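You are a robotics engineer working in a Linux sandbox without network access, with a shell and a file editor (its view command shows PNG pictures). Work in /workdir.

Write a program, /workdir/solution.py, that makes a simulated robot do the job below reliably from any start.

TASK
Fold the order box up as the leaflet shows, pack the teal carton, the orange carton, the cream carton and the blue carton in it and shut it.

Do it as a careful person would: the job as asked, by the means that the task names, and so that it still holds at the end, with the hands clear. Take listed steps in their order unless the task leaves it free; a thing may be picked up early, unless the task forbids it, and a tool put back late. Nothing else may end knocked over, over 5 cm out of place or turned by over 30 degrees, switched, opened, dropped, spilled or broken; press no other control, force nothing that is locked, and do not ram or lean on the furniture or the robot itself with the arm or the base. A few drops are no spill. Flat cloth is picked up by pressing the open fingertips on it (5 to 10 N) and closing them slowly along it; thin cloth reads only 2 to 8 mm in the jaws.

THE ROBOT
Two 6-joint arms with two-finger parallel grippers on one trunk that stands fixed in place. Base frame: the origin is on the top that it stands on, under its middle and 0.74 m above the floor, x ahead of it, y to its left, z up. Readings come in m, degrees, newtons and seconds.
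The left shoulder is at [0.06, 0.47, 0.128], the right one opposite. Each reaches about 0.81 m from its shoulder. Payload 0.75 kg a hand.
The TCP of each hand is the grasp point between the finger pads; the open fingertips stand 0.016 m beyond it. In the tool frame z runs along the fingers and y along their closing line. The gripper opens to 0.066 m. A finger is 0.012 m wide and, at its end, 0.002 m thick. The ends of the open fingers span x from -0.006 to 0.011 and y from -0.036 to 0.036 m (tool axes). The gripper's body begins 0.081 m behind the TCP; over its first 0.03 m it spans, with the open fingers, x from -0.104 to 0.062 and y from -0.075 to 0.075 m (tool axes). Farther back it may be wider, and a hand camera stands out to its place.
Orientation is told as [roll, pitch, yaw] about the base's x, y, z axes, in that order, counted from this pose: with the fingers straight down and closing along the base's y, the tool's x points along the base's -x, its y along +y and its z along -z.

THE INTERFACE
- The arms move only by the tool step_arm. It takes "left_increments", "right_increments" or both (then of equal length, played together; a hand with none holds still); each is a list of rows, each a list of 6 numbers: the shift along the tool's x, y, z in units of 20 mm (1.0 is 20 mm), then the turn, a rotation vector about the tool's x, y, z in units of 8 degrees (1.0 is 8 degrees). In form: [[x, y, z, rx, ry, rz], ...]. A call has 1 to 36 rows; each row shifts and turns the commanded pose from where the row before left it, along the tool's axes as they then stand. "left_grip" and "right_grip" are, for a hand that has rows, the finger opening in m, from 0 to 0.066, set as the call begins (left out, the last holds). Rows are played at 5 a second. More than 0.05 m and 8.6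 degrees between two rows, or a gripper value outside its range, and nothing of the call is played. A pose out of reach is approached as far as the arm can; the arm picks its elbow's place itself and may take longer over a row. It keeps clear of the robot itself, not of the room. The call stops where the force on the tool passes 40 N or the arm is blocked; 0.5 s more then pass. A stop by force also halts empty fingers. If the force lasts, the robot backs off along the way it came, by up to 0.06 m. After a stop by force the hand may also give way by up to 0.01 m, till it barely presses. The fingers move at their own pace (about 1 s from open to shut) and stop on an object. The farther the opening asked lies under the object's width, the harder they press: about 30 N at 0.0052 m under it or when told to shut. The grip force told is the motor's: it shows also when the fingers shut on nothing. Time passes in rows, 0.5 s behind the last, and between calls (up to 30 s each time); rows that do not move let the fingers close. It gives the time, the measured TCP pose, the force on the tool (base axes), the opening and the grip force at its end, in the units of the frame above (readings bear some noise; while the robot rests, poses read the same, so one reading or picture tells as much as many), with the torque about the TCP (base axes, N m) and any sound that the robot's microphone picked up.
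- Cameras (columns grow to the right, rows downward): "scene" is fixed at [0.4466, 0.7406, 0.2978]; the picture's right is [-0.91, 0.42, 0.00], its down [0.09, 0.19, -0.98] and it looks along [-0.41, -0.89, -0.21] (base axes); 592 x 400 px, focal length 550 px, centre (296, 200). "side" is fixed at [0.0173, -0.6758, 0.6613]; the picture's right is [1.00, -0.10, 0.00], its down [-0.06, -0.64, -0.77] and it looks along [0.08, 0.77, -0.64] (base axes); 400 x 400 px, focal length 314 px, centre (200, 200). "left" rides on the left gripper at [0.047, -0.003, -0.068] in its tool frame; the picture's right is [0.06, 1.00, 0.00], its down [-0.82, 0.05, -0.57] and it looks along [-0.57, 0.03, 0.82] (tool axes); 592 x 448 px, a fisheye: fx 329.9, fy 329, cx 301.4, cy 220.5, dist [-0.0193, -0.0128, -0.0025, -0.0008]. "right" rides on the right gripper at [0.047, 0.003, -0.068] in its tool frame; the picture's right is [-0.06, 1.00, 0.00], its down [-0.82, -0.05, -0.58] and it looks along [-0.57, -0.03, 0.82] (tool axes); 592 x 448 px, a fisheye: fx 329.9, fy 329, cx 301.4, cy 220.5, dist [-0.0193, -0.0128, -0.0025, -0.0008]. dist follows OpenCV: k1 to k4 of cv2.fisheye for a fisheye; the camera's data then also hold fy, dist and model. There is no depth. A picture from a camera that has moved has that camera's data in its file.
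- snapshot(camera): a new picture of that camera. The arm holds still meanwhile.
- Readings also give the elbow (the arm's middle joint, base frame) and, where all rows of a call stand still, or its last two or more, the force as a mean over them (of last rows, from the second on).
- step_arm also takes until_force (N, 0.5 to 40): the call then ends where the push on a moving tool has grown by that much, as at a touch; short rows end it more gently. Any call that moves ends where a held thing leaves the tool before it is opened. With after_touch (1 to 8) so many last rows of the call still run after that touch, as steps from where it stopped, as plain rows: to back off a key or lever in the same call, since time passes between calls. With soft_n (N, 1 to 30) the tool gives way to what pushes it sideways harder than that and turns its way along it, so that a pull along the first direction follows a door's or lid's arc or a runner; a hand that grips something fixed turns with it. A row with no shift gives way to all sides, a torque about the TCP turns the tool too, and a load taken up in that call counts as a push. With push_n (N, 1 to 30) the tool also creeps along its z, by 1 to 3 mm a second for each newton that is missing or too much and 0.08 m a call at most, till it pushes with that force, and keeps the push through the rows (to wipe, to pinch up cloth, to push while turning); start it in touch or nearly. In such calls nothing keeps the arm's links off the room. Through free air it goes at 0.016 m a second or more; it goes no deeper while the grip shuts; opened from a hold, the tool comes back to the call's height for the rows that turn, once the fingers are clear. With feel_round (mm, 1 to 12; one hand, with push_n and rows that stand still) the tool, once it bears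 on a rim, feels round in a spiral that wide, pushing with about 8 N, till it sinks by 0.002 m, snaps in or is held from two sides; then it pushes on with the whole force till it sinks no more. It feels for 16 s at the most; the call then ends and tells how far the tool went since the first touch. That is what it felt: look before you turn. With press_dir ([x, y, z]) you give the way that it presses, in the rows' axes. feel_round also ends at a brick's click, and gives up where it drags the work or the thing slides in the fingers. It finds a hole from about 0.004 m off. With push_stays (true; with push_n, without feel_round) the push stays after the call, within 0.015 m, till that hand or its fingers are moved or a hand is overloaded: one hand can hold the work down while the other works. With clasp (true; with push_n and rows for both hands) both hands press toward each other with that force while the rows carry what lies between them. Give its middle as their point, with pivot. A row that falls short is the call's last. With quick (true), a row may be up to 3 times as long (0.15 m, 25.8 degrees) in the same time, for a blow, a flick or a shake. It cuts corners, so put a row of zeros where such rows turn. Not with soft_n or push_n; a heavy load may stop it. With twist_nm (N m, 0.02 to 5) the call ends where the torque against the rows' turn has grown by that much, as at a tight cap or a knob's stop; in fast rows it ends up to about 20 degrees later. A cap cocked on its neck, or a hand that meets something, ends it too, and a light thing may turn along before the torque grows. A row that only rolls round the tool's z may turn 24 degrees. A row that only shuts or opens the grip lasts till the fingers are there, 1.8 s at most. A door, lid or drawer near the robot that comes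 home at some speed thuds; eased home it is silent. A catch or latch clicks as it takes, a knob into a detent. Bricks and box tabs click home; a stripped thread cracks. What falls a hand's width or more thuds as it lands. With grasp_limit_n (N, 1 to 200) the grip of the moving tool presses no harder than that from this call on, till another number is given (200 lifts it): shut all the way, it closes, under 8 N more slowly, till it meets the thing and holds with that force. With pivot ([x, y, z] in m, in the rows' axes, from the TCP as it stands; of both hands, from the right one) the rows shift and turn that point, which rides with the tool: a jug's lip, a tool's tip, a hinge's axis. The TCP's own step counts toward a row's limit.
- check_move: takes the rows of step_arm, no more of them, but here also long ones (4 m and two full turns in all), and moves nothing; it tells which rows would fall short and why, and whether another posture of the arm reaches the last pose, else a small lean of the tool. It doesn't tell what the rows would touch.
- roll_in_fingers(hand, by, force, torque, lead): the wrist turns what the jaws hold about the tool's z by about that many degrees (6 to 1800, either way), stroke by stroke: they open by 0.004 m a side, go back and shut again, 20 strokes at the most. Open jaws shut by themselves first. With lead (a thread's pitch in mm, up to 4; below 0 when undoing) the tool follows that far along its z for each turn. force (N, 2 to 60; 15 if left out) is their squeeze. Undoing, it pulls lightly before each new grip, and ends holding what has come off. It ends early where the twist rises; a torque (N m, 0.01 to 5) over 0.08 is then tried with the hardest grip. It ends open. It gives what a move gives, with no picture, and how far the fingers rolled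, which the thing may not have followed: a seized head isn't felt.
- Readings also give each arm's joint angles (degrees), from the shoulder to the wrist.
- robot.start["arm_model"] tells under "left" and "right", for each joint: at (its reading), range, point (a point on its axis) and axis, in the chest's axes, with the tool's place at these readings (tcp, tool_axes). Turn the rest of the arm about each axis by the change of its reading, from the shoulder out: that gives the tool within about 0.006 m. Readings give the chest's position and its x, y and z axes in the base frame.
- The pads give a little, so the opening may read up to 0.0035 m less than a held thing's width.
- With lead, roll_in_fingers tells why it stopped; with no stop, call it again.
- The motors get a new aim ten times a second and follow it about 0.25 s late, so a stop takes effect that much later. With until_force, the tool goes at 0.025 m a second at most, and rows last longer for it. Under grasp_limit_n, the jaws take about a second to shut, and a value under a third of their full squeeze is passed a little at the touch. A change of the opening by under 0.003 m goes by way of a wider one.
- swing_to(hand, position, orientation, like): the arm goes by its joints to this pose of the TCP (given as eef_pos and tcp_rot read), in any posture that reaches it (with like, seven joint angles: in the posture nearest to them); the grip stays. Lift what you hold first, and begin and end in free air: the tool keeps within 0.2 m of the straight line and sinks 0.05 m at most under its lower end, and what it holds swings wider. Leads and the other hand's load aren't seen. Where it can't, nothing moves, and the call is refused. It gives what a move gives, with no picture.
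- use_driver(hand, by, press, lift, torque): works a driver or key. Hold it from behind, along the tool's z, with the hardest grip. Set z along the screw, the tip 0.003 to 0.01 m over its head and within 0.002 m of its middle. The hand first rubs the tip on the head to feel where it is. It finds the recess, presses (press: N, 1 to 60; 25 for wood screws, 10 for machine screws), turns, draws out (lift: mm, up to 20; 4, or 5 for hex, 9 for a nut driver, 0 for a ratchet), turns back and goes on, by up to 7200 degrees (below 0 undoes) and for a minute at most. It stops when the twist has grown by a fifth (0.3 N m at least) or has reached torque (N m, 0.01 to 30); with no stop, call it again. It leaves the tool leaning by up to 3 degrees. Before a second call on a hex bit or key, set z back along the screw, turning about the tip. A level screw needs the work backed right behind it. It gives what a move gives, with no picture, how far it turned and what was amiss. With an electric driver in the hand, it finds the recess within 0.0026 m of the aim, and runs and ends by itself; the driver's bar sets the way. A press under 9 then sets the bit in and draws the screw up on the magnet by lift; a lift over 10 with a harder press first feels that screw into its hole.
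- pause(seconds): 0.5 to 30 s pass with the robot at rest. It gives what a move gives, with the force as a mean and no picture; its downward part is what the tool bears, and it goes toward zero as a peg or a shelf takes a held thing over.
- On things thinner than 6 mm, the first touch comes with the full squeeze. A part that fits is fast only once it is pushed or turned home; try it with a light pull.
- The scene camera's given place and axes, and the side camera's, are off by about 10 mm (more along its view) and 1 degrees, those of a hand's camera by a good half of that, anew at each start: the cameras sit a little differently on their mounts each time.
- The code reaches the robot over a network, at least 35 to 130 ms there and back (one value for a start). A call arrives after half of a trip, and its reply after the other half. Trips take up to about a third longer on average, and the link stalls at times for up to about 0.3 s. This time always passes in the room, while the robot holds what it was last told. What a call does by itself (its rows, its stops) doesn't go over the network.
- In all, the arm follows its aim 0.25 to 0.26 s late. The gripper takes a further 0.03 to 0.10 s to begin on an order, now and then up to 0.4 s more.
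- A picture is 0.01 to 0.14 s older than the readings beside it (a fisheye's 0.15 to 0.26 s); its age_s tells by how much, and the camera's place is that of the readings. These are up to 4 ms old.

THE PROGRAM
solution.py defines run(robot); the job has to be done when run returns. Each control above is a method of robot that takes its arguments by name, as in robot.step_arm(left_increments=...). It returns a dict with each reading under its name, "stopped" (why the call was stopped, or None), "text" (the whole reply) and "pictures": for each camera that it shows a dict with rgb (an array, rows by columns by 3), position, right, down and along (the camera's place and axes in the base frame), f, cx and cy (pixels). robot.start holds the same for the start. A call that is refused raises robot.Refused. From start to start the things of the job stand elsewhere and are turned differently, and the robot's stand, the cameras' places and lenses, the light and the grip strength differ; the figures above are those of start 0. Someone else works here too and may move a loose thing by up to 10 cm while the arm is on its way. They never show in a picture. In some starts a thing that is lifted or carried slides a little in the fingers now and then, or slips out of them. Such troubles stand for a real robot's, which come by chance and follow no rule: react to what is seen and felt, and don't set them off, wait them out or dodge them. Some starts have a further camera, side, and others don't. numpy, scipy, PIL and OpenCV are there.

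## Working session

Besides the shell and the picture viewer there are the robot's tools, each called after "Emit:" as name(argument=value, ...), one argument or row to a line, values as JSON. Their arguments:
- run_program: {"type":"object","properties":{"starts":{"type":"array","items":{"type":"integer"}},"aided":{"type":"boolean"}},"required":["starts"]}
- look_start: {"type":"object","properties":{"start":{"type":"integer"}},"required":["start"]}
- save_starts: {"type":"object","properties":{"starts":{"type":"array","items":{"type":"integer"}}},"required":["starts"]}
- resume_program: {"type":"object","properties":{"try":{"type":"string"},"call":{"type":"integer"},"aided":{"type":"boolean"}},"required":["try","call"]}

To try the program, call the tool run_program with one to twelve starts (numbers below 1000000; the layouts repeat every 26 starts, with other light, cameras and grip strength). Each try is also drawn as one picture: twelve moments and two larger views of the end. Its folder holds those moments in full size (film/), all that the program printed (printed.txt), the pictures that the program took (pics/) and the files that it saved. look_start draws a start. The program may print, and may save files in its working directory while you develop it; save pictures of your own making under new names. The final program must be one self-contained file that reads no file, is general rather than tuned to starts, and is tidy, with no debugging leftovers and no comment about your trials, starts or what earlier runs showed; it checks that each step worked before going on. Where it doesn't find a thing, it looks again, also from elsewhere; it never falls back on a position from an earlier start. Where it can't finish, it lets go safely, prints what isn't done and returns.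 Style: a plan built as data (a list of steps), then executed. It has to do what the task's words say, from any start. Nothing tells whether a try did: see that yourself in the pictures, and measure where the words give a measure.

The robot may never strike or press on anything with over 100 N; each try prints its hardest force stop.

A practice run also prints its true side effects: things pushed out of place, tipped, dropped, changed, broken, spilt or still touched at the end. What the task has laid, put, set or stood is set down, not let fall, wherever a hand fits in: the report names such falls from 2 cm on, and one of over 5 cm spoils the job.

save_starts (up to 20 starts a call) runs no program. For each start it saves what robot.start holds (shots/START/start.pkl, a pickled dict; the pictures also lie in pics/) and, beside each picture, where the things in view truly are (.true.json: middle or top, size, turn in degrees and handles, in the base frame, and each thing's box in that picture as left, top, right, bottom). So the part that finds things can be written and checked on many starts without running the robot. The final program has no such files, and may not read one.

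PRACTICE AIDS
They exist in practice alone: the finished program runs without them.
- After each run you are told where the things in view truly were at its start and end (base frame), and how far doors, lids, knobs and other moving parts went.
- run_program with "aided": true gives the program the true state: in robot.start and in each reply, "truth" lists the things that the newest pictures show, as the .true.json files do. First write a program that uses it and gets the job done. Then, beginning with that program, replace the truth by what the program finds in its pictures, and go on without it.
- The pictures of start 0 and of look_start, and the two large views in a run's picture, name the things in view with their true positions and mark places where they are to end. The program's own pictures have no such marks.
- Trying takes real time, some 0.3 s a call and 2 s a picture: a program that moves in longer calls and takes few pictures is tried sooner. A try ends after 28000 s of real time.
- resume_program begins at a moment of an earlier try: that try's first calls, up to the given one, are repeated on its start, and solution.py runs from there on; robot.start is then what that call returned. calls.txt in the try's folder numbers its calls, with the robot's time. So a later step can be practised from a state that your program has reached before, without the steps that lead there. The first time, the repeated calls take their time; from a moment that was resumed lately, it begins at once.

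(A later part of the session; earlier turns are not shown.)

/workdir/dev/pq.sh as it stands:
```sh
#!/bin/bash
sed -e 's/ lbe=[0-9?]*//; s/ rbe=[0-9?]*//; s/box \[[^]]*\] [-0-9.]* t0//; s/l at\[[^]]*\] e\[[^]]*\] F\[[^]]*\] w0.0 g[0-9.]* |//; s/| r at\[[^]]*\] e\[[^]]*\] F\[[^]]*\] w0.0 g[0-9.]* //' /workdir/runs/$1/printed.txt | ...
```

```bash
cd /workdir; sed -n '/## 381/,/## 454/p' runs/056_start7/printed.txt | sed -e 's/ lbe=[0-9?]*//; s/ rbe=[0-9?]*//; s/ [lr]fe=[0-9?]*//g; s/ [lr]s=[0-9?]*//g; s/ fw=.*//' | grep -v STATE | cut -c1-210; echo; sed -n '/^total/,/## 143/p' runs/056_start18/printed.txt | grep -v 'STATE\|over' | cut -c1-170; echo; sed -n '/## 77/,/## 117/p' runs/056_start4/printed.txt | cut -c1-170
```

```text
## 381 t=632 cpu=147 fold the flap up box [0.299, -0.038, 0.002] 1.0 t0 bw=11 lf=62
   use room 16 r c7 [-127  202   19] z[ 0.5  0.4 -0.8] x[-0.6  0.8 -0. ] q5 50 || l c6 [-12 190   3] z[-0.7  0.  -0.7] x[-0. -1. -0.] q5 92
386 lid down l at[-11 189   5] e[ 0.7 -0.8  3.9] F[ 5 -2  8] w0.0 g22.4 box [0.299, -0.036, 0.015] 1.0 t10 bw=10 lf=62
391 land 1.6 r at[-120  202   21] e[-0.1 -0.   3.6] F[-1  3  7] w54.5 g0.0 box [0.299, -0.036, 0.014] 1.0 t10 bw=10 lf=62
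392 top l at[-13 189  17] e[-0.4 -0.4 -0.1] F[ 1 -1 -5] w0.0 g22.2 | r at[-111  201   24] e[-1.2 -0.8 -1.7] F[-1  4 -6] w54.5 g0.0 box [0.3, -0.038, 0.013] 1.0 t9 bw=10 lf=62
393 pressed l at[-13 190   5] e[-1.2  0.5 -0.4] F[ 2  0 25] w0.0 g22.2 | r at[-99 203  35] e[9.  0.6 7.7] F[ 0 -1 -5] w54.5 g0.0 box [0.3, -0.038, 0.014] 0.0 t10 bw=10 lf=62
394 first l at[-13 190   5] e[-1.2  0.5 -0.4] F[ 2  0 27] w0.0 g21.7 | r at[-82 199  43] e[15.6 -3.   3.9] F[-1 -1 -5] w54.5 g0.1 box [0.3, -0.038, 0.014] 0.0 t10 bw=10 lf=62
   over 5 166.87129628880345 0.03684148829497949 [ -2.3 -12.8   1. ] box [0.3, -0.038, 0.014] 0.0 t10 bw=10 lf=62
396 held l at[-14 190   4] e[-1.4  0.4 -0.5] F[ 1  0 29] w0.0 g22.0 | r at[-40 197  30] e[ 8.9 -5.4 -7.3] F[ -1 -10   2] w54.5 g0.0 box [0.3, -0.038, 0.014] 0.0 t10 bw=10 lf=62
## 401 t=670 cpu=148 fold the left wing up box [0.3, -0.04, 0.002] 0.0 t0 bw=10 lf=62
   use room 16 r c7 [-127  202   19] z[ 0.5  0.4 -0.8] x[-0.6  0.8 -0. ] q5 51 || l c6 [-12 190   3] z[-0.7  0.  -0.7] x[-0. -1. -0.] q5 93
405 lid down l at[-12 190   5] e[-0.   0.2  3.8] F[1 0 9] w0.0 g22.3 box [0.3, -0.038, 0.014] 0.0 t10 bw=10 lf=62
410 land 1.4 r at[-119  202   21] e[0.6 0.2 3.4] F[-1 -5  8] w54.2 g0.0 box [0.3, -0.038, 0.013] 0.0 t10 bw=10 lf=62
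411 top l at[-12 189  17] e[ 0.5 -0.3 -0.1] F[ 2 -1 -5] w0.0 g21.5 | r at[-112  201   21] e[-2.3 -0.9 -4.5] F[-1  3 -5] w54.5 g0.1 box [0.301, -0.04, 0.006] -1.0 t4 bw=10 l=-1 lf=62
412 pressed l at[-11 190   5] e[ 0.9 -0.4 -0.1] F[ 0  0 26] w0.0 g21.6 | r at[-107  203   28] e[0.4 1.  0.5] F[-3  7 -7] w55.4 g1.9 box [0.304, -0.039, 0.013] -1.0 t9 llw=19 rlw=2 bw=9 lf=62
413 first l at[-11 190   5] e[ 0.9 -0.5 -0. ] F[ 0  0 26] w0.0 g21.9 | r at[-106  203   33] e[-9.   0.4 -6.5] F[-4  2 -9] w55.1 g1.4 box [0.304, -0.039, 0.013] -1.0 t9 llw=25 rlw=2 bw=9 lf=62
   over 5 74.08973789817423 0.011699491357005262 [ -9.6 -13.6   2.9] box [0.304, -0.039, 0.013] -1.0 t9 llw=62 rlw=2 bw=9 lf=62
   over 6 112.06970482771918 0.0038814422651493397 [-7.5 -4.9  3.4] box [0.304, -0.039, 0.013] -1.0 t9 llw=63 rlw=2 bw=9 lf=62
   over 10 176.717611596397 0.002134642333404889 [-7.6 -4.9  6.4] box [0.304, -0.039, 0.013] -1.0 t9 llw=63 rlw=2 bw=9 lf=62
417 held l at[-11 190   5] e[ 1.  -0.5 -0.3] F[-1  1 26] w0.0 g21.8 | r at[-73 204  19] e[-27.7   2.  -13.3] F[-8 -4  7] w54.8 g1.2 box [0.305, -0.039, 0.013] -1.0 t9 llw=63 rlw=2 bw=9 lf=62
## 422 t=702 cpu=149 fold the left wing up box [0.305, -0.041, 0.002] -1.0 t0 llw=34 rlw=2 bw=10 lf=62
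   shift [304. -46.] -2 -> [180. -40.] -40 6
   use room 20 r c0 [  0 -68  25] z[ 0.  0. -1.] x[-1.  0. -0.] q5 56
   use room 13 l c2 [-123  194   19] z[ 0.6  0.1 -0.8] x[-0.2  1.  -0. ] q5 28 || r c3 [-12 190   3] z[-0.4  0.2 -0.9] x[-0.8  0.4  0.5] q5 55
438 lid down r at[-11 193   7] e[1.1 2.7 5.9] F[ 0  7 11] w0.0 g21.8 box [0.181, -0.035, 0.014] -39.0 t10 llw=34 rlw=1 bw=10 lf=62
443 land 0.1 l at[-117  194   19] e[-0.6 -0.8  2.1] F[-7  1 18] w54.5 g0.2 box [0.18, -0.037, 0.007] -39.0 t4 llw=34 rlw=1 bw=10 lf=62
444 top l at[-108  194   23] e[-1.9 -0.5 -1. ] F[-6  4  0] w55.1 g0.1 | r at[ -9 192  19] e[ 2.6  2.8 -0.2] F[-1  7 -4] w0.0 g22.2 box [0.18, -0.037, 0.006] -39.0 t4 llw=34 rlw=1 bw=10 lf=62
445 pressed l at[-103  194   31] e[ 1.9 -0.2  3.7] F[-3  1 -5] w55.1 g0.0 | r at[ -7 188   6] e[ 5.2 -2.1 -0.6] F[ 1  4 30] w0.0 g22.4 box [0.181, -0.036, 0.014] -39.0 t10 llw=34 rlw=1 bw=10 lf=62
446 first l at[-93 194  41] e[ 0.5 -0.7  1.7] F[-5 -1 -7] w55.4 g0.7 | r at[ -7 188   7] e[ 5.2 -1.8  0. ] F[ 1  3 30] w0.0 g21.8 box [0.181, -0.036, 0.014] -39.0 t10 llw=49 rlw=1 bw=10 lf=62
   over 5 150.38479545989867 0.02959140799335922 [-4.6  8.8  4.9] box [0.181, -0.036, 0.014] -39.0 t10 llw=147 rlw=1 bw=10 lf=62
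   over 6 158.29913687356674 0.029232979424816247 [-4.7  7.7  4.2] box [0.181, -0.036, 0.014] -39.0 t10 llw=155 rlw=1 bw=10 lf=62
449 held l at[-45 193  33] e[-1.4 -1.1 -2.3] F[-7  2  4] w55.4 g0.3 | r at[ -7 188   6] e[ 5.1 -1.9 -0.4] F[ 1  0 29] w0.0 g22.3 box [0.181, -0.036, 0.014] -39.0 t10 llw=156 rlw=1 bw=10 lf=62
## 454 t=753 cpu=150 fold the left wing up box [0.18, -0.037, 0.002] -39.0 t0 llw=92 rlw=1 bw=10 lf=62

total 1496 
   ->(12,10,-60)n3 toll0/0 flsu:19 frsu:13 
   ->(14,10,-50)n1 toll1/0 trfei:17 trbei:17 
   ->(10,14,-110)n6 toll0/1 tlbei:17 tlfei:20 
   ->(28,8,0)n13 toll400/0 bfwu:5 riwiis:15 
   ->(32,12,100)n11 toll0/1 cbw:20 ffu:17 flwu:16 frwu:17 
   ->(24,2,50)n6 toll0/0 rl:16 ptc:19 poc:19 pcc:19 pbc:19 sl:20
   shift [109. 151.] -88 -> [120. 100.] -60 3
   use room 20 r c3 [  0 -30   3] z[-0.4 -0.2 -0.9] x[-0.7 -0.4  0.5] q5 47 || l c0 [  0 220   3] z[ 0.  0. -1.] x[-1.  0.  0.] q5 52
   shift [111. 129.] -74 -> [120. 100.] -60 1
   use room 20 r c3 [  0 -30   3] z[-0.4 -0.2 -0.9] x[ 0.8  0.4 -0.5] q5 54 || l c0 [  0 220   3] z[ 0.  0. -1.] x[-1.  0.  0.] q5 52
fold the left side up: there is no room for the hands
## 75 t=119 cpu=106 fold the left side up box [0.111, 0.115, 0.002] -66.0 t0 
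fold the left side up: there is no room for the hands
## 80 t=122 cpu=107 fold the left side up box [0.111, 0.115, 0.002] -66.0 t0 
   shift [114. 115.] -67 -> [ 80. 100.] -70 2
   use room 19 r c5 [ 50 -30   3] z[-0.3 -0.4 -0.9] x[ 0.4  0.7 -0.5] q5 69 || l c0 [  0 220   3] z[ 0.  0. -1.] x[-1.  0.  0.] q5 52
  !! 91 ["right hand out of reach, approached as far as the arm can: row 3 (row 3: the arm would meet the robot's body; short by 0.004 m and 0.0 degrees)"]
fold the left side up: a move was cut short: out of reach
  !! 94 ["right hand out of reach, approached as far as the arm can: row 1 (row 1: the arm would meet the robot's body; short by 0.015 m and 1.0 degrees)"]
## 99 t=142 cpu=108 fold the left side up box [0.083, 0.106, 0.002] -69.0 t0 lf=1
   shift [ 86. 107.] -70 -> [120.  80.] -90 2
   use room 20 r c5 [ 50 -30   3] z[-0.3 -0.4 -0.9] x[ 0.9 -0.5 -0. ] q5 56 || l c0 [  0 220   3] z[ 0.  0. -1.] x[-1.  0.  0.] q5 52
   use room 9 l c9 [-115    0    4] z[ 0.1  0.  -1. ] x[-0. -1. -0.] q5 36 || r c5 [13  0  3] z[-0.4 -0.2 -0.9] x[-0.7 -0.4  0.5] q5 40
prise z0=0.7 g5.1 g5.0 g7.5 N20 at[ 2.54 -0.6   0.67] z[ 0.16 -0.   -0.99] -> g11.3 w54 at[-36.43  -0.82  25.56] box [0.116, 0.081, 0.001] -88.0 t0 lf=1? ls=32
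134 land 0.0 l at[-131  -15   16] e[-0.8 -1.1  2. ] F[-9  0 21] w54.7 g0.0 box [0.116, 0.081, 0.001] -88.0 t0 lf=1? ls=10
135 top l at[-53 -13  41] e[-4.1 -0.1 -2.1] F[-14  -3   7] w55.9 g1.4 | r at[15 -4  6] e[ 3.3 -3.7 -0.3] F[ 2  1 29] w0.0 g17.5 box [0.116, 0.081, 0.001] -88.0 t0 lf=1? l
138 held l at[-46 -13  34] e[-3.5  0.1 -3.1] F[-12  -2   6] w55.9 g1.6 | r at[15 -4  6] e[ 3.4 -3.6 -0.1] F[ 4  0 29] w0.0 g17.0 box [0.116, 0.081, 0.001] -88.0 t0 lf=1? 
## 143 t=219 cpu=111 fold the left side up box [0.116, 0.082, 0.002] -88.0 t0 lf=1? lbe=-30 ls=91 lfe=-30

## 77 t=150 cpu=94 fold the left side up box [0.214, -0.124, 0.002] 98.0 t0 lfe=-21 ls=89 lbe=-21
STATE 77
   use room 15 l c5 [115   0   4] z[-0.1  0.  -1. ] x[ 0.  1. -0.] q5 31 || r c5 [-13   0   3] z[ 0.5  0.  -0.9] x[0.9 0.  0.5] q5 27
  !! 91 ['stopped in row 15 (left hand): the force on the tool passed its limit at 40 N (the readings are from after the stop); the commanded pose is now the measured one
fold the right side up: a move was cut short: stopped in row 15 (left hand): the force on the tool passed its limit at 40 N (the readings are from after the stop); the co
## 99 t=184 cpu=94 fold the right side up box [0.215, -0.124, 0.002] 98.0 t0 lfe=-21 ls=89 lbe=-21 rs=11
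   use room 15 l c5 [115   0   4] z[-0.1  0.  -1. ] x[ 0.  1. -0.] q5 32 || r c5 [-13   0   3] z[ 0.5  0.  -0.9] x[0.9 0.  0.5] q5 27
108 land 0.5 l at[130   8  20] e[-0.2 -0.5  2.5] F[ 3 -1  7] w54.6 g0.0 box [0.215, -0.123, 0.002] 98.0 t0 lfe=-21 ls=89 lbe=-21 rs=11
109 top l at[52  7 46] e[ 3.2 -1.8  0.1] F[17  3  5] w55.1 g0.5 | r at[-13   1   6] e[ 1.9  0.9 -0.5] F[ 5 -4 18] w0.0 g19.5 box [0.215, -0.124, 0.001] 98.0 t0 lfe=-21 ls
   over 5 139.67946489230349 0.03832310841310543 [-5.5 16.7  5.4] box [0.215, -0.124, 0.001] 98.0 t0 lfe=-21 ls=89 lbe=-21 rfe=-4 rs=137 rbe=-4
   over 6 145.60116863368245 0.037938780104886854 [-6.  18.   7.6] box [0.215, -0.124, 0.001] 98.0 t0 lfe=-21 ls=89 lbe=-21 rfe=-18 rs=143 rbe=-18
   over 10 150.57937968330248 0.038152173162873226 [-7.1 19.3 12. ] box [0.215, -0.124, 0.001] 98.0 t0 lfe=-21 ls=89 lbe=-21 rfe=-30 rs=148 rbe=-30
112 held l at[45  7 39] e[ 2.1 -2.2 -1.1] F[12  2  9] w55.1 g0.3 | r at[-13   1   6] e[ 1.1  1.1 -0.5] F[ 3 -2 21] w0.0 g19.7 box [0.215, -0.125, 0.001] 98.0 t0 lfe=-21 l
## 117 t=219 cpu=95 fold the right side up box [0.215, -0.124, 0.002] 98.0 t0 lfe=-21 ls=89 lbe=-21 rfe=-24 rs=90 rbe=-24
```

```bash
cd /workdir; wc -l dev/p*_*.py dev/devlib.py dev/fake.py; cat dev/p9_job.py
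```

```text
   115 dev/p1_base.py
   269 dev/p2_arm.py
    80 dev/p3_box.py
   198 dev/p4_vision.py
   256 dev/p5_room.py
   296 dev/p6_ways.py
   114 dev/p7_hands.py
    78 dev/p8_eyes.py
   434 dev/p9_job.py
    50 dev/p9_plan.py
    17 dev/probe_fit.py
    21 dev/probe_fit2.py
   142 dev/devlib.py
    52 dev/fake.py
  2122 total


# ---------------------------------------------------------------- the job

class Job(Eyes):
    """The steps of the job."""

    def go_over(self, reach):
        """Brings a hand to where its reach begins and makes sure that the box is still there."""
        self.travel(reach.arm, self.box @ reach.poses[0], reach.q[0], np.vstack(reach.points))
        expected = self.box
        self.look([reach.arm])
        if np.any(np.greater(expected.gap(self.box), (0.014, 6))):
            raise Moved("the box is not where it was")

    def hold_down(self, reach, newtons):
        """Presses the shut fingers on the box; returns their pose."""
        self.go_over(reach)
        if reach.arm.width > 0.03:
            self.move({reach.arm: reach.poses[:1] * 2}, grip={reach.arm: 0.0})
        height = self.land(reach.arm, reach.poses[1:2], grip={reach.arm: 0.0})
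        if height > 0.007:
            raise Trouble("the holding hand has come down on something else")
        pose = reach.poses[1].shifted(UP * height).pressing(newtons)
        self.move({reach.arm: [pose]})
        self.holder = reach.arm
        return pose

    def clamp(self, reach, newtons):
        """Grips the front wall and presses it down."""
        arm, pose = reach.arm, reach.poses[1]
        self.go_over(reach)
        self.move({arm: [reach.poses[0]] * 2 + [pose.shifted(UP * 0.002)]}, grip={arm: 0.03}, pace=0.012)
        self.move({arm: [pose.shifted(UP * 0.002)] * 3 + [pose.shifted(UP * 0.002).pressing(newtons)]}, grip={arm: 0.0})
        self.holder = arm

    def bring(self, chart):
        """Moves the box till the hands can get at it for a task."""
        for _ in range(8):
            cell, room = cell_of(self.box), chart.task.room_at(self.arms, self.box, self.room)
            if cramp_cost(room) + chart.later[cell] <= chart.moving[cell] + chart.effort * MOVE_COST:
                return
            self.shift(chart.route(self.box))

    def shift(self, route):
        """Takes the box along stations, as far as one hold on it reaches."""
        print('   shift',np.round(self.box.p[:2]*1e3),round(self.box.yaw),'->',np.round(route[-1].p[:2]*1e3),round(route[-1].yaw),len(route))
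        way = [self.box] + route
        for _ in range(2):
            way[1:-1] = [a.toward(c, 0.5).toward(b, 0.34) for a, b, c in zip(way, way[1:], way[2:])]
        motions = [self.box.inv() @ place for place in way[1:]]
        while True:
            try:
                work, *helps = self.choose(moving_task(self.angles, motions[::-2][::-1]))
                break
            except Trouble:
                if len(motions) == 1:
                    raise
                motions = motions[:len(motions) * 2 // 3]
        if helps:
            self.slide([work, *helps], motions)
        else:
            self.clamp(work, 0)
            self.move({work.arm: [motion @ work.poses[1].shifted(UP * 0.002) for motion in motions]}, pace=0.018, swing=7)
        self.box = self.box @ motions[-1]
        self.let_go()
        self.look(self.arms if helps else [work.arm])

    def slide(self, reaches, motions):
        """Both hands press on the flat blank and take it along; the one that has farther to go presses harder."""
        ways = [motions[-1] @ reach.poses[1].p - reach.poses[1].p for reach in reaches]
        lengths = np.linalg.norm(ways, axis=1)
        paths = {}
        for reach, way, length in zip(reaches, ways, lengths):
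            pose = self.hold_down(reach, 5 + 7 * length / lengths.max())
            pull = 9 * way / max(length, 0.01) * length / lengths.max()
            paths[reach.arm] = [Pose((motion @ pose).p, (motion @ pose).R, pose.push + pull) for motion in motions]
        self.move(paths, pace=0.012, swing=4)
        self.lift(reaches[0].arm)

    def rear_tip(self, work):
        """Where the rear fingertip is, in the crease frame."""
        return (self.box @ work.frame).inv() @ (work.arm.tip @ [0, -np.sign(work.spin) * work.arm.width / 2, 0])

    def prise(self, work, lifting=6.0, squeeze=11.5):
        """Presses a finger pad against a flat panel's edge and lifts it by friction, till the crease gives.

        The jaws, closing with a limited force, keep the pad pressed on however the arms give way."""
        arm, length, rise = work.arm, work.length, min(0.58 * work.length, 0.036)

        def at(x, z, push=(0, 0)):
            return prising(work.frame, work.spin, x - length, z, push).shifted(UP * table)

        table = 0.0
        self.land(arm, [at(-0.005, 0.001)], grip={arm: PRISE_WIDTH})
        table, push = self.rear_tip(work)[2], 1.2 * squeeze
        self.move({arm: [at(-0.005 * (1 - k), 0, (push * k, -3 - 0.3 * push * k)) for k in (0.33, 0.67, 1)]})
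        o = f'prise z0={table*1e3:.1f} g{arm.squeeze}'
        for _ in range(3):
            if arm.squeeze > 0.45 * squeeze:
                break
            push += min(7, 2.6 * (0.55 * squeeze - arm.squeeze))
            self.move({arm: [at(0, 0, (push, -3 - 0.25 * push))]}); o += f' g{arm.squeeze}'
        o += f' N{push:.0f} at{(self.rear_tip(work)+[length,0,0])*1e3} z{((self.box @ work.frame).inv() @ arm.tip).R[:,2]}'
        arc = [at(length - np.sqrt(length ** 2 - z ** 2), z, (push, lifting * min(1, z / 0.008) - push * z / length))
               for z in np.linspace(0, rise, 9)[1:]]
        self.move({arm: [self.box.inv() @ arm.goal] * 4 + arc}, pace=0.008, wait=2, grip={arm: 0.0}, grasp_limit_n=squeeze)
        o += f' -> g{arm.squeeze} w{arm.width*1e3:.0f} at{self.rear_tip(work)*1e3} {self.rig.robot.ang()}'
        self.move({arm: [at(0, rise), at(-0.003, 0.06), work.poses[0]]}, pace=0.015, grip={arm: min(arm.width + 0.005, OPEN)}, grasp_limit_n=200)
        print(o)

    def prise_up(self, name, work, hold, **style):
        self.hold_down(hold, 23)
        self.go_over(work)
        for _ in range(4):
            if edge_height(name, self.angles) < 0.0045:
                self.prise(work, **style)
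                self.look([work.arm], [name] if "side" in name else ["front", "top", "inner"])
        if edge_height(name, self.angles) < 0.0045:
            raise Trouble(f"the {name} does not come up")

    @staticmethod
    def scooping(work, x, z, push=(0, 0)):
        return work.frame @ rear_finger(x, z, work.lean, work.spin, SCOOP_WIDTH, push, work.skew)

    def scoop(self, work, onward):
        """Gets the rear finger under a prised panel and goes on through places of the crease frame."""
        length = work.length
        table = self.land(work.arm, [self.scooping(work, -length - 0.012, 0.035), self.scooping(work, -length - 0.005, 0.0015)],
                          grip={work.arm: SCOOP_WIDTH}, swing=7.7)
        report(self.rig, f'land {table*1e3:.1f}', self.box, [work.arm])
        under = [(x - length, z + max(table, -0.0015)) for x, z in ((-0.004, 0.003), (-0.001, 0.004), (0.002, 0.005), (0.005, 0.006))]
        self.move({work.arm: [self.scooping(work, *place) for place in under + onward]}, pace=0.012)
        report(self.rig, 'top', self.box)

    def carry_over(self, work, top, seconds, first):
        """Folds a panel far past upright and holds it there, so that it springs back to about upright."""
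        arm, length = work.arm, work.length

        def place(angle, newtons=4.5):
            radius = length - np.interp(angle, [20, 55, 120, 145], [0.006, 0.011, 0.011, 0.008])
            return *on_arc(angle, radius, np.interp(angle, [10, 50], [0.005, 0.002])), arc_force(angle, 0, newtons)

        first([place(angle) for angle in np.linspace(0.85 / length, top - 12, 16)])
        for angle, newtons in ((top - 6, 5), (top, 6), (top, 10), (top, 15), (top, 20)):
            x, _, z = self.rear_tip(work)
            print('   over', newtons, np.degrees(np.arctan2(z - CARD / 2, -x)) + 6, np.hypot(x, z), arm.force, self.rig.robot.ang())
            if np.degrees(np.arctan2(z - CARD / 2, -x)) + 6 > top - 3:
                break
            if np.linalg.norm(arm.force) > 27:
                self.rig.pause(2)
            self.move({arm: [self.scooping(work, *place(angle, newtons))]}, wait=2)
        self.rig.pause(seconds)
        report(self.rig, 'held', self.box)
        back = [place(angle, 0) for angle in np.linspace(top, 60, 7)]
        self.move({arm: [self.scooping(work, *place) for place in back + [(-length, 0.045), (-length, 0.08)]]})

    def fold_side(self, work, hold, name, top, seconds):
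        self.prise_up(name, work, hold)
        self.carry_over(work, top, seconds, lambda places: self.scoop(work, places))

    def fold_flap(self, work, hold, name, top, seconds):
        """Lets the lid hover till a finger is under the flap's edge, then presses it down on the table."""
        self.go_over(hold)
        pose = hold.poses[1]
        pose = pose.shifted(UP * self.land(hold.arm, [pose], grip={hold.arm: 0.0}))
        report(self.rig, 'lid down', self.box, [hold.arm])
        self.move({hold.arm: [pose.shifted(UP * 0.012)]})
        self.holder, self.angles["floor"] = hold.arm, self.angles["back"]
        self.go_over(work)
        self.scoop(work, [])

        def first(places):
            self.move({hold.arm: [pose.shifted(UP * 0.006).pressing(4), pose.pressing(12), pose.pressing(22)],
                       work.arm: [self.scooping(work, *places[0])]}, wait=1)
            report(self.rig, 'pressed', self.box)
            self.move({work.arm: [self.scooping(work, *place) for place in places[1:4]]}, pace=0.012)
            report(self.rig, 'first', self.box)
            self.move({work.arm: [self.scooping(work, *place) for place in places[4:]]}, pace=0.012)

        self.carry_over(work, top, seconds, first)

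    def fold_ear(self, work, hold, name, top):
        arm, side = work.arm, PANELS[name][0]
        self.hold_down(hold, 14)
        self.go_over(work)

        def at(angle, upright=88.0):
            return astride(**work.grip, angles={name: angle, side: upright})

        start = max(self.angles[name], 0)
        first = Pose(at(self.angles[name], self.angles[side]).p, at(start, self.angles[side]).R)
        self.move({arm: [first.shifted(UP * 0.03), first.shifted(UP * 0.03), first]}, grip={arm: 0.04}, pace=0.01)
        self.move({arm: [first] * 2 + [at(angle) for angle in np.linspace(start, top, 23)]}, grip={arm: 0.001}, pace=0.008, swing=7.7)
        report(self.rig, 'ear', self.box)
        self.rig.pause(2)
        self.move({arm: [at(angle) for angle in np.linspace(top, 86, 12)[1:]]}, swing=7.7)
        self.move({arm: [at(86), at(86), at(86).shifted(UP * 0.045)]}, grip={arm: 0.025}, pace=0.015)

    def bend_front(self, work, hold):
        """Bends the inner wall over, pressed on the table so that the narrow top panel stays flat, and lifts the front wall by it."""
        arm = work.arm

        def fork(front, bend, push=(0, 0)):
            pose = inner_wall_fork(work.spin, front, bend)
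            return Pose(pose.p, pose.R, (0, *push))

        self.prise_up("inner", work, hold, lifting=4.0)
        self.scoop(work, [(-0.089, 0.014, (0, 2)), (-0.081, 0.026, (1, 2)), (-0.076, 0.029, (2, 2)), (-0.061, 0.013, (3, 0))])
        self.move({arm: [fork(5, 45)]}, grip={arm: 0.001}, pace=0.007, wait=2)
        report(self.rig, 'fork', self.box)
        self.move({arm: [fork(0, bend, (0, -15)) for bend in np.linspace(52, 90, 6)]}, swing=7.7)
        report(self.rig, 'half', self.box)
        self.move({arm: [fork(0, bend, (0, -15)) for bend in np.linspace(90, work.bend, 7)[1:]]}, swing=7.7)
        report(self.rig, 'bent', self.box)
        self.rig.pause(4)
        self.move({arm: [fork(front, 112 - front, arc_force(front, 0, 5)) for front in (3, 12, 25, 45, 60)]}, pace=0.008, wait=2)
        report(self.rig, 'lifted', self.box)
        last = fork(28, 62)
        self.move({arm: [fork(44, 58), last]}, swing=7.7)
        self.move({arm: [last, last, last.shifted(-0.06 * last.R[:, 2])]}, grip={arm: 0.04}, pace=0.015)

    def roll_front(self, work, hold, press):
        """Pushes the front wall up, rolls the inner wall over and holds it there while the other hand presses it home."""
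        arm = work.arm
        self.hold_down(hold, 18)
        self.go_over(work)
        found = max(self.angles["front"], 18)
        stages = [(found, 0.064, 0.006), (found, 0.04, 0.005)] + [
            (angle, 0.039 + angle / 8500, 0.002, 5) for angle in np.linspace(found, 90, 9)[1:]]
        path = [lifting_front(work.u, work.spin, *stage) for stage in stages]
        self.move({arm: [path[0].shifted(UP * 0.04)] * 2 + path[:2]}, grip={arm: OPEN}, pace=0.012)
        report(self.rig, 'under', self.box, [arm])
        self.move({arm: path[2:]}, pace=0.012)
        report(self.rig, 'up', self.box, [arm])
        for stage in ROLL:
            self.move({arm: [rolling(work.u, work.spin, *stage)]}, grip={arm: stage[2]}, pace=0.007)
            report(self.rig, f'roll {stage}', self.box, [arm])
        home = rolling(work.u, work.spin, *ROLL[-1])
        home = home.shifted([0, -0.0682 - home.p[1], 0])
        self.move({arm: [home] * 4}, grip={arm: 0.0})
        report(self.rig, 'home', self.box)
        for newtons in (-12, 8, -16):
            if arm.width > 0.0105:
                self.move({arm: [home.pressing(newtons)] * 2 + [home]})
                report(self.rig, f'wiggle {newtons}', self.box)
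        if not 0.006 < arm.width < 0.012:
            raise Trouble("the inner wall does not come up to the ears")
        self.move({arm: [home]}, grip={arm: 0.0}, grasp_limit_n=16)
        self.angles.update({"front": 90, "top": 60, "inner": 120, "left side": 90, "right side": 90})
        self.let_go()
        self.holder = arm
        self.travel(press.arm, self.box @ press.poses[0], press.q[0])
        top, clicks = press.poses[1], self.rig.clicks
        top, low = top.shifted(UP * (self.land(press.arm, [top]) - 0.002)), home.shifted(UP * -0.002).pressing(6)
        report(self.rig, 'landed', self.box)
        self.move({press.arm: [top.pressing(27)], arm: [low]}, wait=1)
        report(self.rig, 'press', self.box)
        for limit in (10, 6):
            self.move({arm: [low] * 3}, grip={arm: 0.0}, grasp_limit_n=limit)
            report(self.rig, f'limit {limit}', self.box)
        if self.rig.clicks < clicks + 2:
            self.move({press.arm: [top.shifted(UP * -0.0015).pressing(30)]}, wait=2)
            report(self.rig, 'press', self.box)
        self.move({arm: [home] * 5}, grip={arm: 0.055}, grasp_limit_n=200)
        report(self.rig, 'open', self.box)
        self.move({press.arm: [top, top.shifted(UP * 0.06)], arm: [home, home.shifted(UP * 0.07)]})
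        self.holder = None

    def crease_back(self, work, hold, top):
        """Tips the box against the held back wall; once it stands again, the back wall and the lid slope up."""
        arm, rest = work.arm, 0.6 * (top - 14)
        self.hold_down(hold, 20)
        self.go_over(work)
        self.clamp(work, 0)
        self.holder, grip = hold.arm, work.poses[1].shifted(UP * 0.002)
        for angles in (np.linspace(0, 18, 5)[1:], np.linspace(18, top, 4)[1:]):
            self.move({arm: [(tipping(angle) @ grip).pressing(-3) for angle in angles]}, pace=0.012)
            report(self.rig, 'tip', self.box)
        self.rig.pause(2)
        last = tipping(rest) @ grip
        self.move({arm: [tipping((top + rest) / 2) @ grip, last]}, pace=0.012)
        report(self.rig, 'back', self.box)
        self.move({arm: [last] * 3 + [last.shifted(-0.05 * last.R[:, 2])]}, grip={arm: 0.03}, pace=0.015)

    def raise_lid(self, work, hold):
        arm = work.arm
        self.hold_down(hold, 16)
        self.go_over(work)
        arc = [lid_push(*stage, *work.style) for a, b in zip(RAISING, RAISING[1:]) for stage in np.linspace(a, b, 4, endpoint=False)]
        self.move({arm: work.poses[:1] * 3 + arc + work.poses[-1:]}, grip={arm: SCOOP_WIDTH}, pace=0.018)
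        report(self.rig, 'raised', self.box)
        self.rig.pause(3)
        last = lid_push(62, 0, *work.style)
        self.move({arm: arc[:5:-1] + [last, last.shifted(-0.06 * last.R[:, 2])]}, pace=0.025)

    def pack(self, _, name, hands):
        expected = self.cartons.get(name) or self.find_carton(name)
        work, = self.choose(carton_task(self.angles, self.box.inv() @ expected, PLACES[name]))
        arm = work.arm
        self.travel(arm, self.box @ work.poses[0], work.q[0], np.vstack(work.points))
        if arm.width < OPEN - 0.002:
            self.rig.move({arm: [arm.goal] * 2}, grip={arm: OPEN})
        carton = self.find_carton(name, arm)
        if np.any(np.greater(expected.gap(carton), (0.025, 20))):
            raise Moved(f"the {name} carton is not where it was")
        self.taking = gripping(carton, *work.grip)
        self.rig.move({arm: [self.taking.shifted(UP * 0.04), self.taking]}, pace=0.015)
        report(self.rig, 'down', self.box, [arm])
        self.rig.move({arm: [self.taking] * 5}, grip={arm: 0.0}, grasp_limit_n=18)
        report(self.rig, 'grip', self.box, [arm])
        del self.cartons[name]
        if abs(arm.width + 0.001 - CARTONS[name][1]) > 0.005:
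            raise Trouble(f"the fingers have missed the {name} carton")
        corners = np.array(list(itertools.product(np.linspace(-0.5, 0.5, 4), (-0.5, 0, 0.5), (0, 1)))) * CARTONS[name]
        arm.load = (self.taking.inv() @ carton) @ corners
        setting = work.poses[3] @ Pose(-(arm.tip.inv() @ self.taking.p) * [1, 0, 1])
        self.lift(arm, 0.06)
        self.travel(arm, self.box @ work.poses[2], work.q[2], np.vstack(work.points))
        self.look([arm])
        inward = [0, -0.3 * PLACES[name].p[1], 0]
        self.move({arm: [setting.shifted(UP * z + inward) for z in (0.065, 0.028)] + [setting.shifted(UP * 0.026)]}, pace=0.015, wait=1)
        self.put_down(arm, (self.box @ setting).shifted((arm.goal.p - arm.tip.p) * [0.7, 0.7, 0]))
        self.cartons[name] = self.box @ PLACES[name]
        print('   carton', self.box.inv() @ self.find_carton(name, arm).p * 1e3)
        self.find_carton(name, arm)

    def put_down(self, arm, pose):
        self.rig.move({arm: [pose.shifted(UP * z) for z in (0.016, 0.008, 0.003, -0.001)]}, pace=0.015)
        report(self.rig, 'set', self.box, [arm])
        arm.load = arm.load[:0]
        self.rig.move({arm: [pose] * 3 + [pose.shifted(UP * z) for z in (0.02, 0.07)]},
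                      grip={arm: min(arm.width + 0.008, OPEN)}, grasp_limit_n=200, pace=0.015)

    def shut(self, work, stop):
        """Pushes the lid over, tucks its flap in with the flank of the other hand, and presses it down till it is level."""
        arm = work.arm
        self.go_over(stop)
        self.move({stop.arm: [stop.poses[1].shifted([0, -0.012, 0.012]), stop.poses[1]]}, grip={stop.arm: 0.0}, pace=0.012)
        self.holder = stop.arm
        self.go_over(work)
        off = {arm: 0.0, stop.arm: 0.0}

        def lid(angle, newtons=4):
            return closing(np.interp(angle, [40, 64, 90], [3, 4, 5]), *work.style).pressing(newtons).shifted(UP * off[arm])

        def tuck(*stage, newtons=0):
            return tucking(*stage, *stop.style, newtons).shifted(UP * off[stop.arm])

        self.move({arm: work.poses[1:3] + [closing(stage, *work.style) for stage in np.linspace(0, 2, 7)]}, grip={arm: 0.0}, pace=0.015)
        report(self.rig, 'push', self.box)
        self.move({arm: [closing(stage, *work.style).pressing(4 * (stage - 2)) for stage in np.linspace(2, 3, 4)] + [lid(56)]}, pace=0.012)
        report(self.rig, 'push', self.box)
        self.move({stop.arm: [tuck(*TUCKING[0]).shifted(UP * 0.008), tuck(*TUCKING[0])]})
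        off = {each: each.goal.p[2] - each.tip.p[2] for each in off}
        report(self.rig, 'ready', self.box)
        self.move({arm: [lid(64)], stop.arm: [tuck(*TUCKING[0])]}, pace=0.008)
        report(self.rig, 'ready', self.box)
        for stage, newtons in zip(TUCKING[1:], (1, 3, 3.5)):
            self.move({stop.arm: [tuck(*stage, newtons=newtons)]}, pace=0.008)
            report(self.rig, 'tuck', self.box)
        v, z, lean = TUCKING[-1]
        for angle, back in ((69, 0), (74, 0), (79, 0.006)):
            self.move({arm: [lid(angle, 7)], stop.arm: [tuck(v - back, z, lean, newtons=3.5)]}, pace=0.006)
            report(self.rig, f'tuck {angle}', self.box)
        pose = lid(80, 5)
        self.move({arm: [pose], stop.arm: [tuck(v - 0.04, z + 0.004, lean)]}, pace=0.008)
        report(self.rig, 'out', self.box)
        for _ in range(7):
            high = arm.tip.p[2] - work.poses[-1].p[2]
            if high > 0.0006:
                pose = pose.shifted(-UP * np.clip(high, 0.0015, 0.003))
                self.move({arm: [pose]}, wait=1)
                report(self.rig, f'push {high*1e3:.1f}', self.box, [arm])
        self.rig.pause(3)
        self.move({arm: [lid(90, 0).shifted(UP * 0.015), lid(90, 0).shifted([0, 0.06, 0.09])], stop.arm: [stop.poses[0]]})
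        self.holder = None

    def recover(self, step):
        """Takes the hands off the box, puts a carton back where it was taken, and looks how things stand."""
        self.holder, self.angles["floor"] = None, 0.0
        for arm in sorted(self.arms, key=lambda arm: arm.goal.push[2], reverse=True):
            self.withdraw(arm)
        for arm in self.arms:
            if len(arm.load):
                above = self.taking.shifted(UP * 0.06)
                self.travel(arm, above, arm.joints_along(above)[0])
                self.put_down(arm, self.taking)
        self.look(self.arms, step.result)

    def is_done(self, step):
        name = step.settings.get("name")
        if name in CARTONS:
            return name in self.cartons and np.all(np.abs(self.box.inv() @ self.cartons[name].p) < [0.08, 0.055, 0.03])
        return all(sum(self.angles[name] for name in names.split(" + ")) >= least for names, least in step.least.items())

    def do(self, step, chart):
        """Does a step and checks it. After a failure it is tried again, then also with the box at another place."""
        failures = 0
        for _ in range(8):
            try:
                self.bring(chart)
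                getattr(self, step.action)(*self.choose(chart.task), **step.settings)
                self.angles.update(step.result, floor=0.0)
                if self.holder:
                    self.let_go()
                if step.result:
                    self.look(self.arms, step.result)
                failures += 1
            except Trouble as trouble:
                print(f"{step.words}: {trouble}")
                with contextlib.suppress(Trouble):
                    self.recover(step)
                failures += not isinstance(trouble, Moved)
            self.say(step.words)
            if self.is_done(step):
                return
            if failures >= 2:
                chart.avoid(self.box)
            if failures >= 5:
                break
        raise Trouble("it does not work")

    def clear_hands(self):
        """Sets down what a hand still holds and takes both away from the box."""
        self.holder = None
        for arm in self.arms:
            with contextlib.suppress(Trouble):
                if len(arm.load):
                    self.put_down(arm, arm.tip.shifted(UP * (0.01 - arm.tip.p[2])))
                self.withdraw(arm)
        for arm in self.arms * 2 if self.room else ():
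            with contextlib.suppress(Trouble):
                self.park(arm)
```

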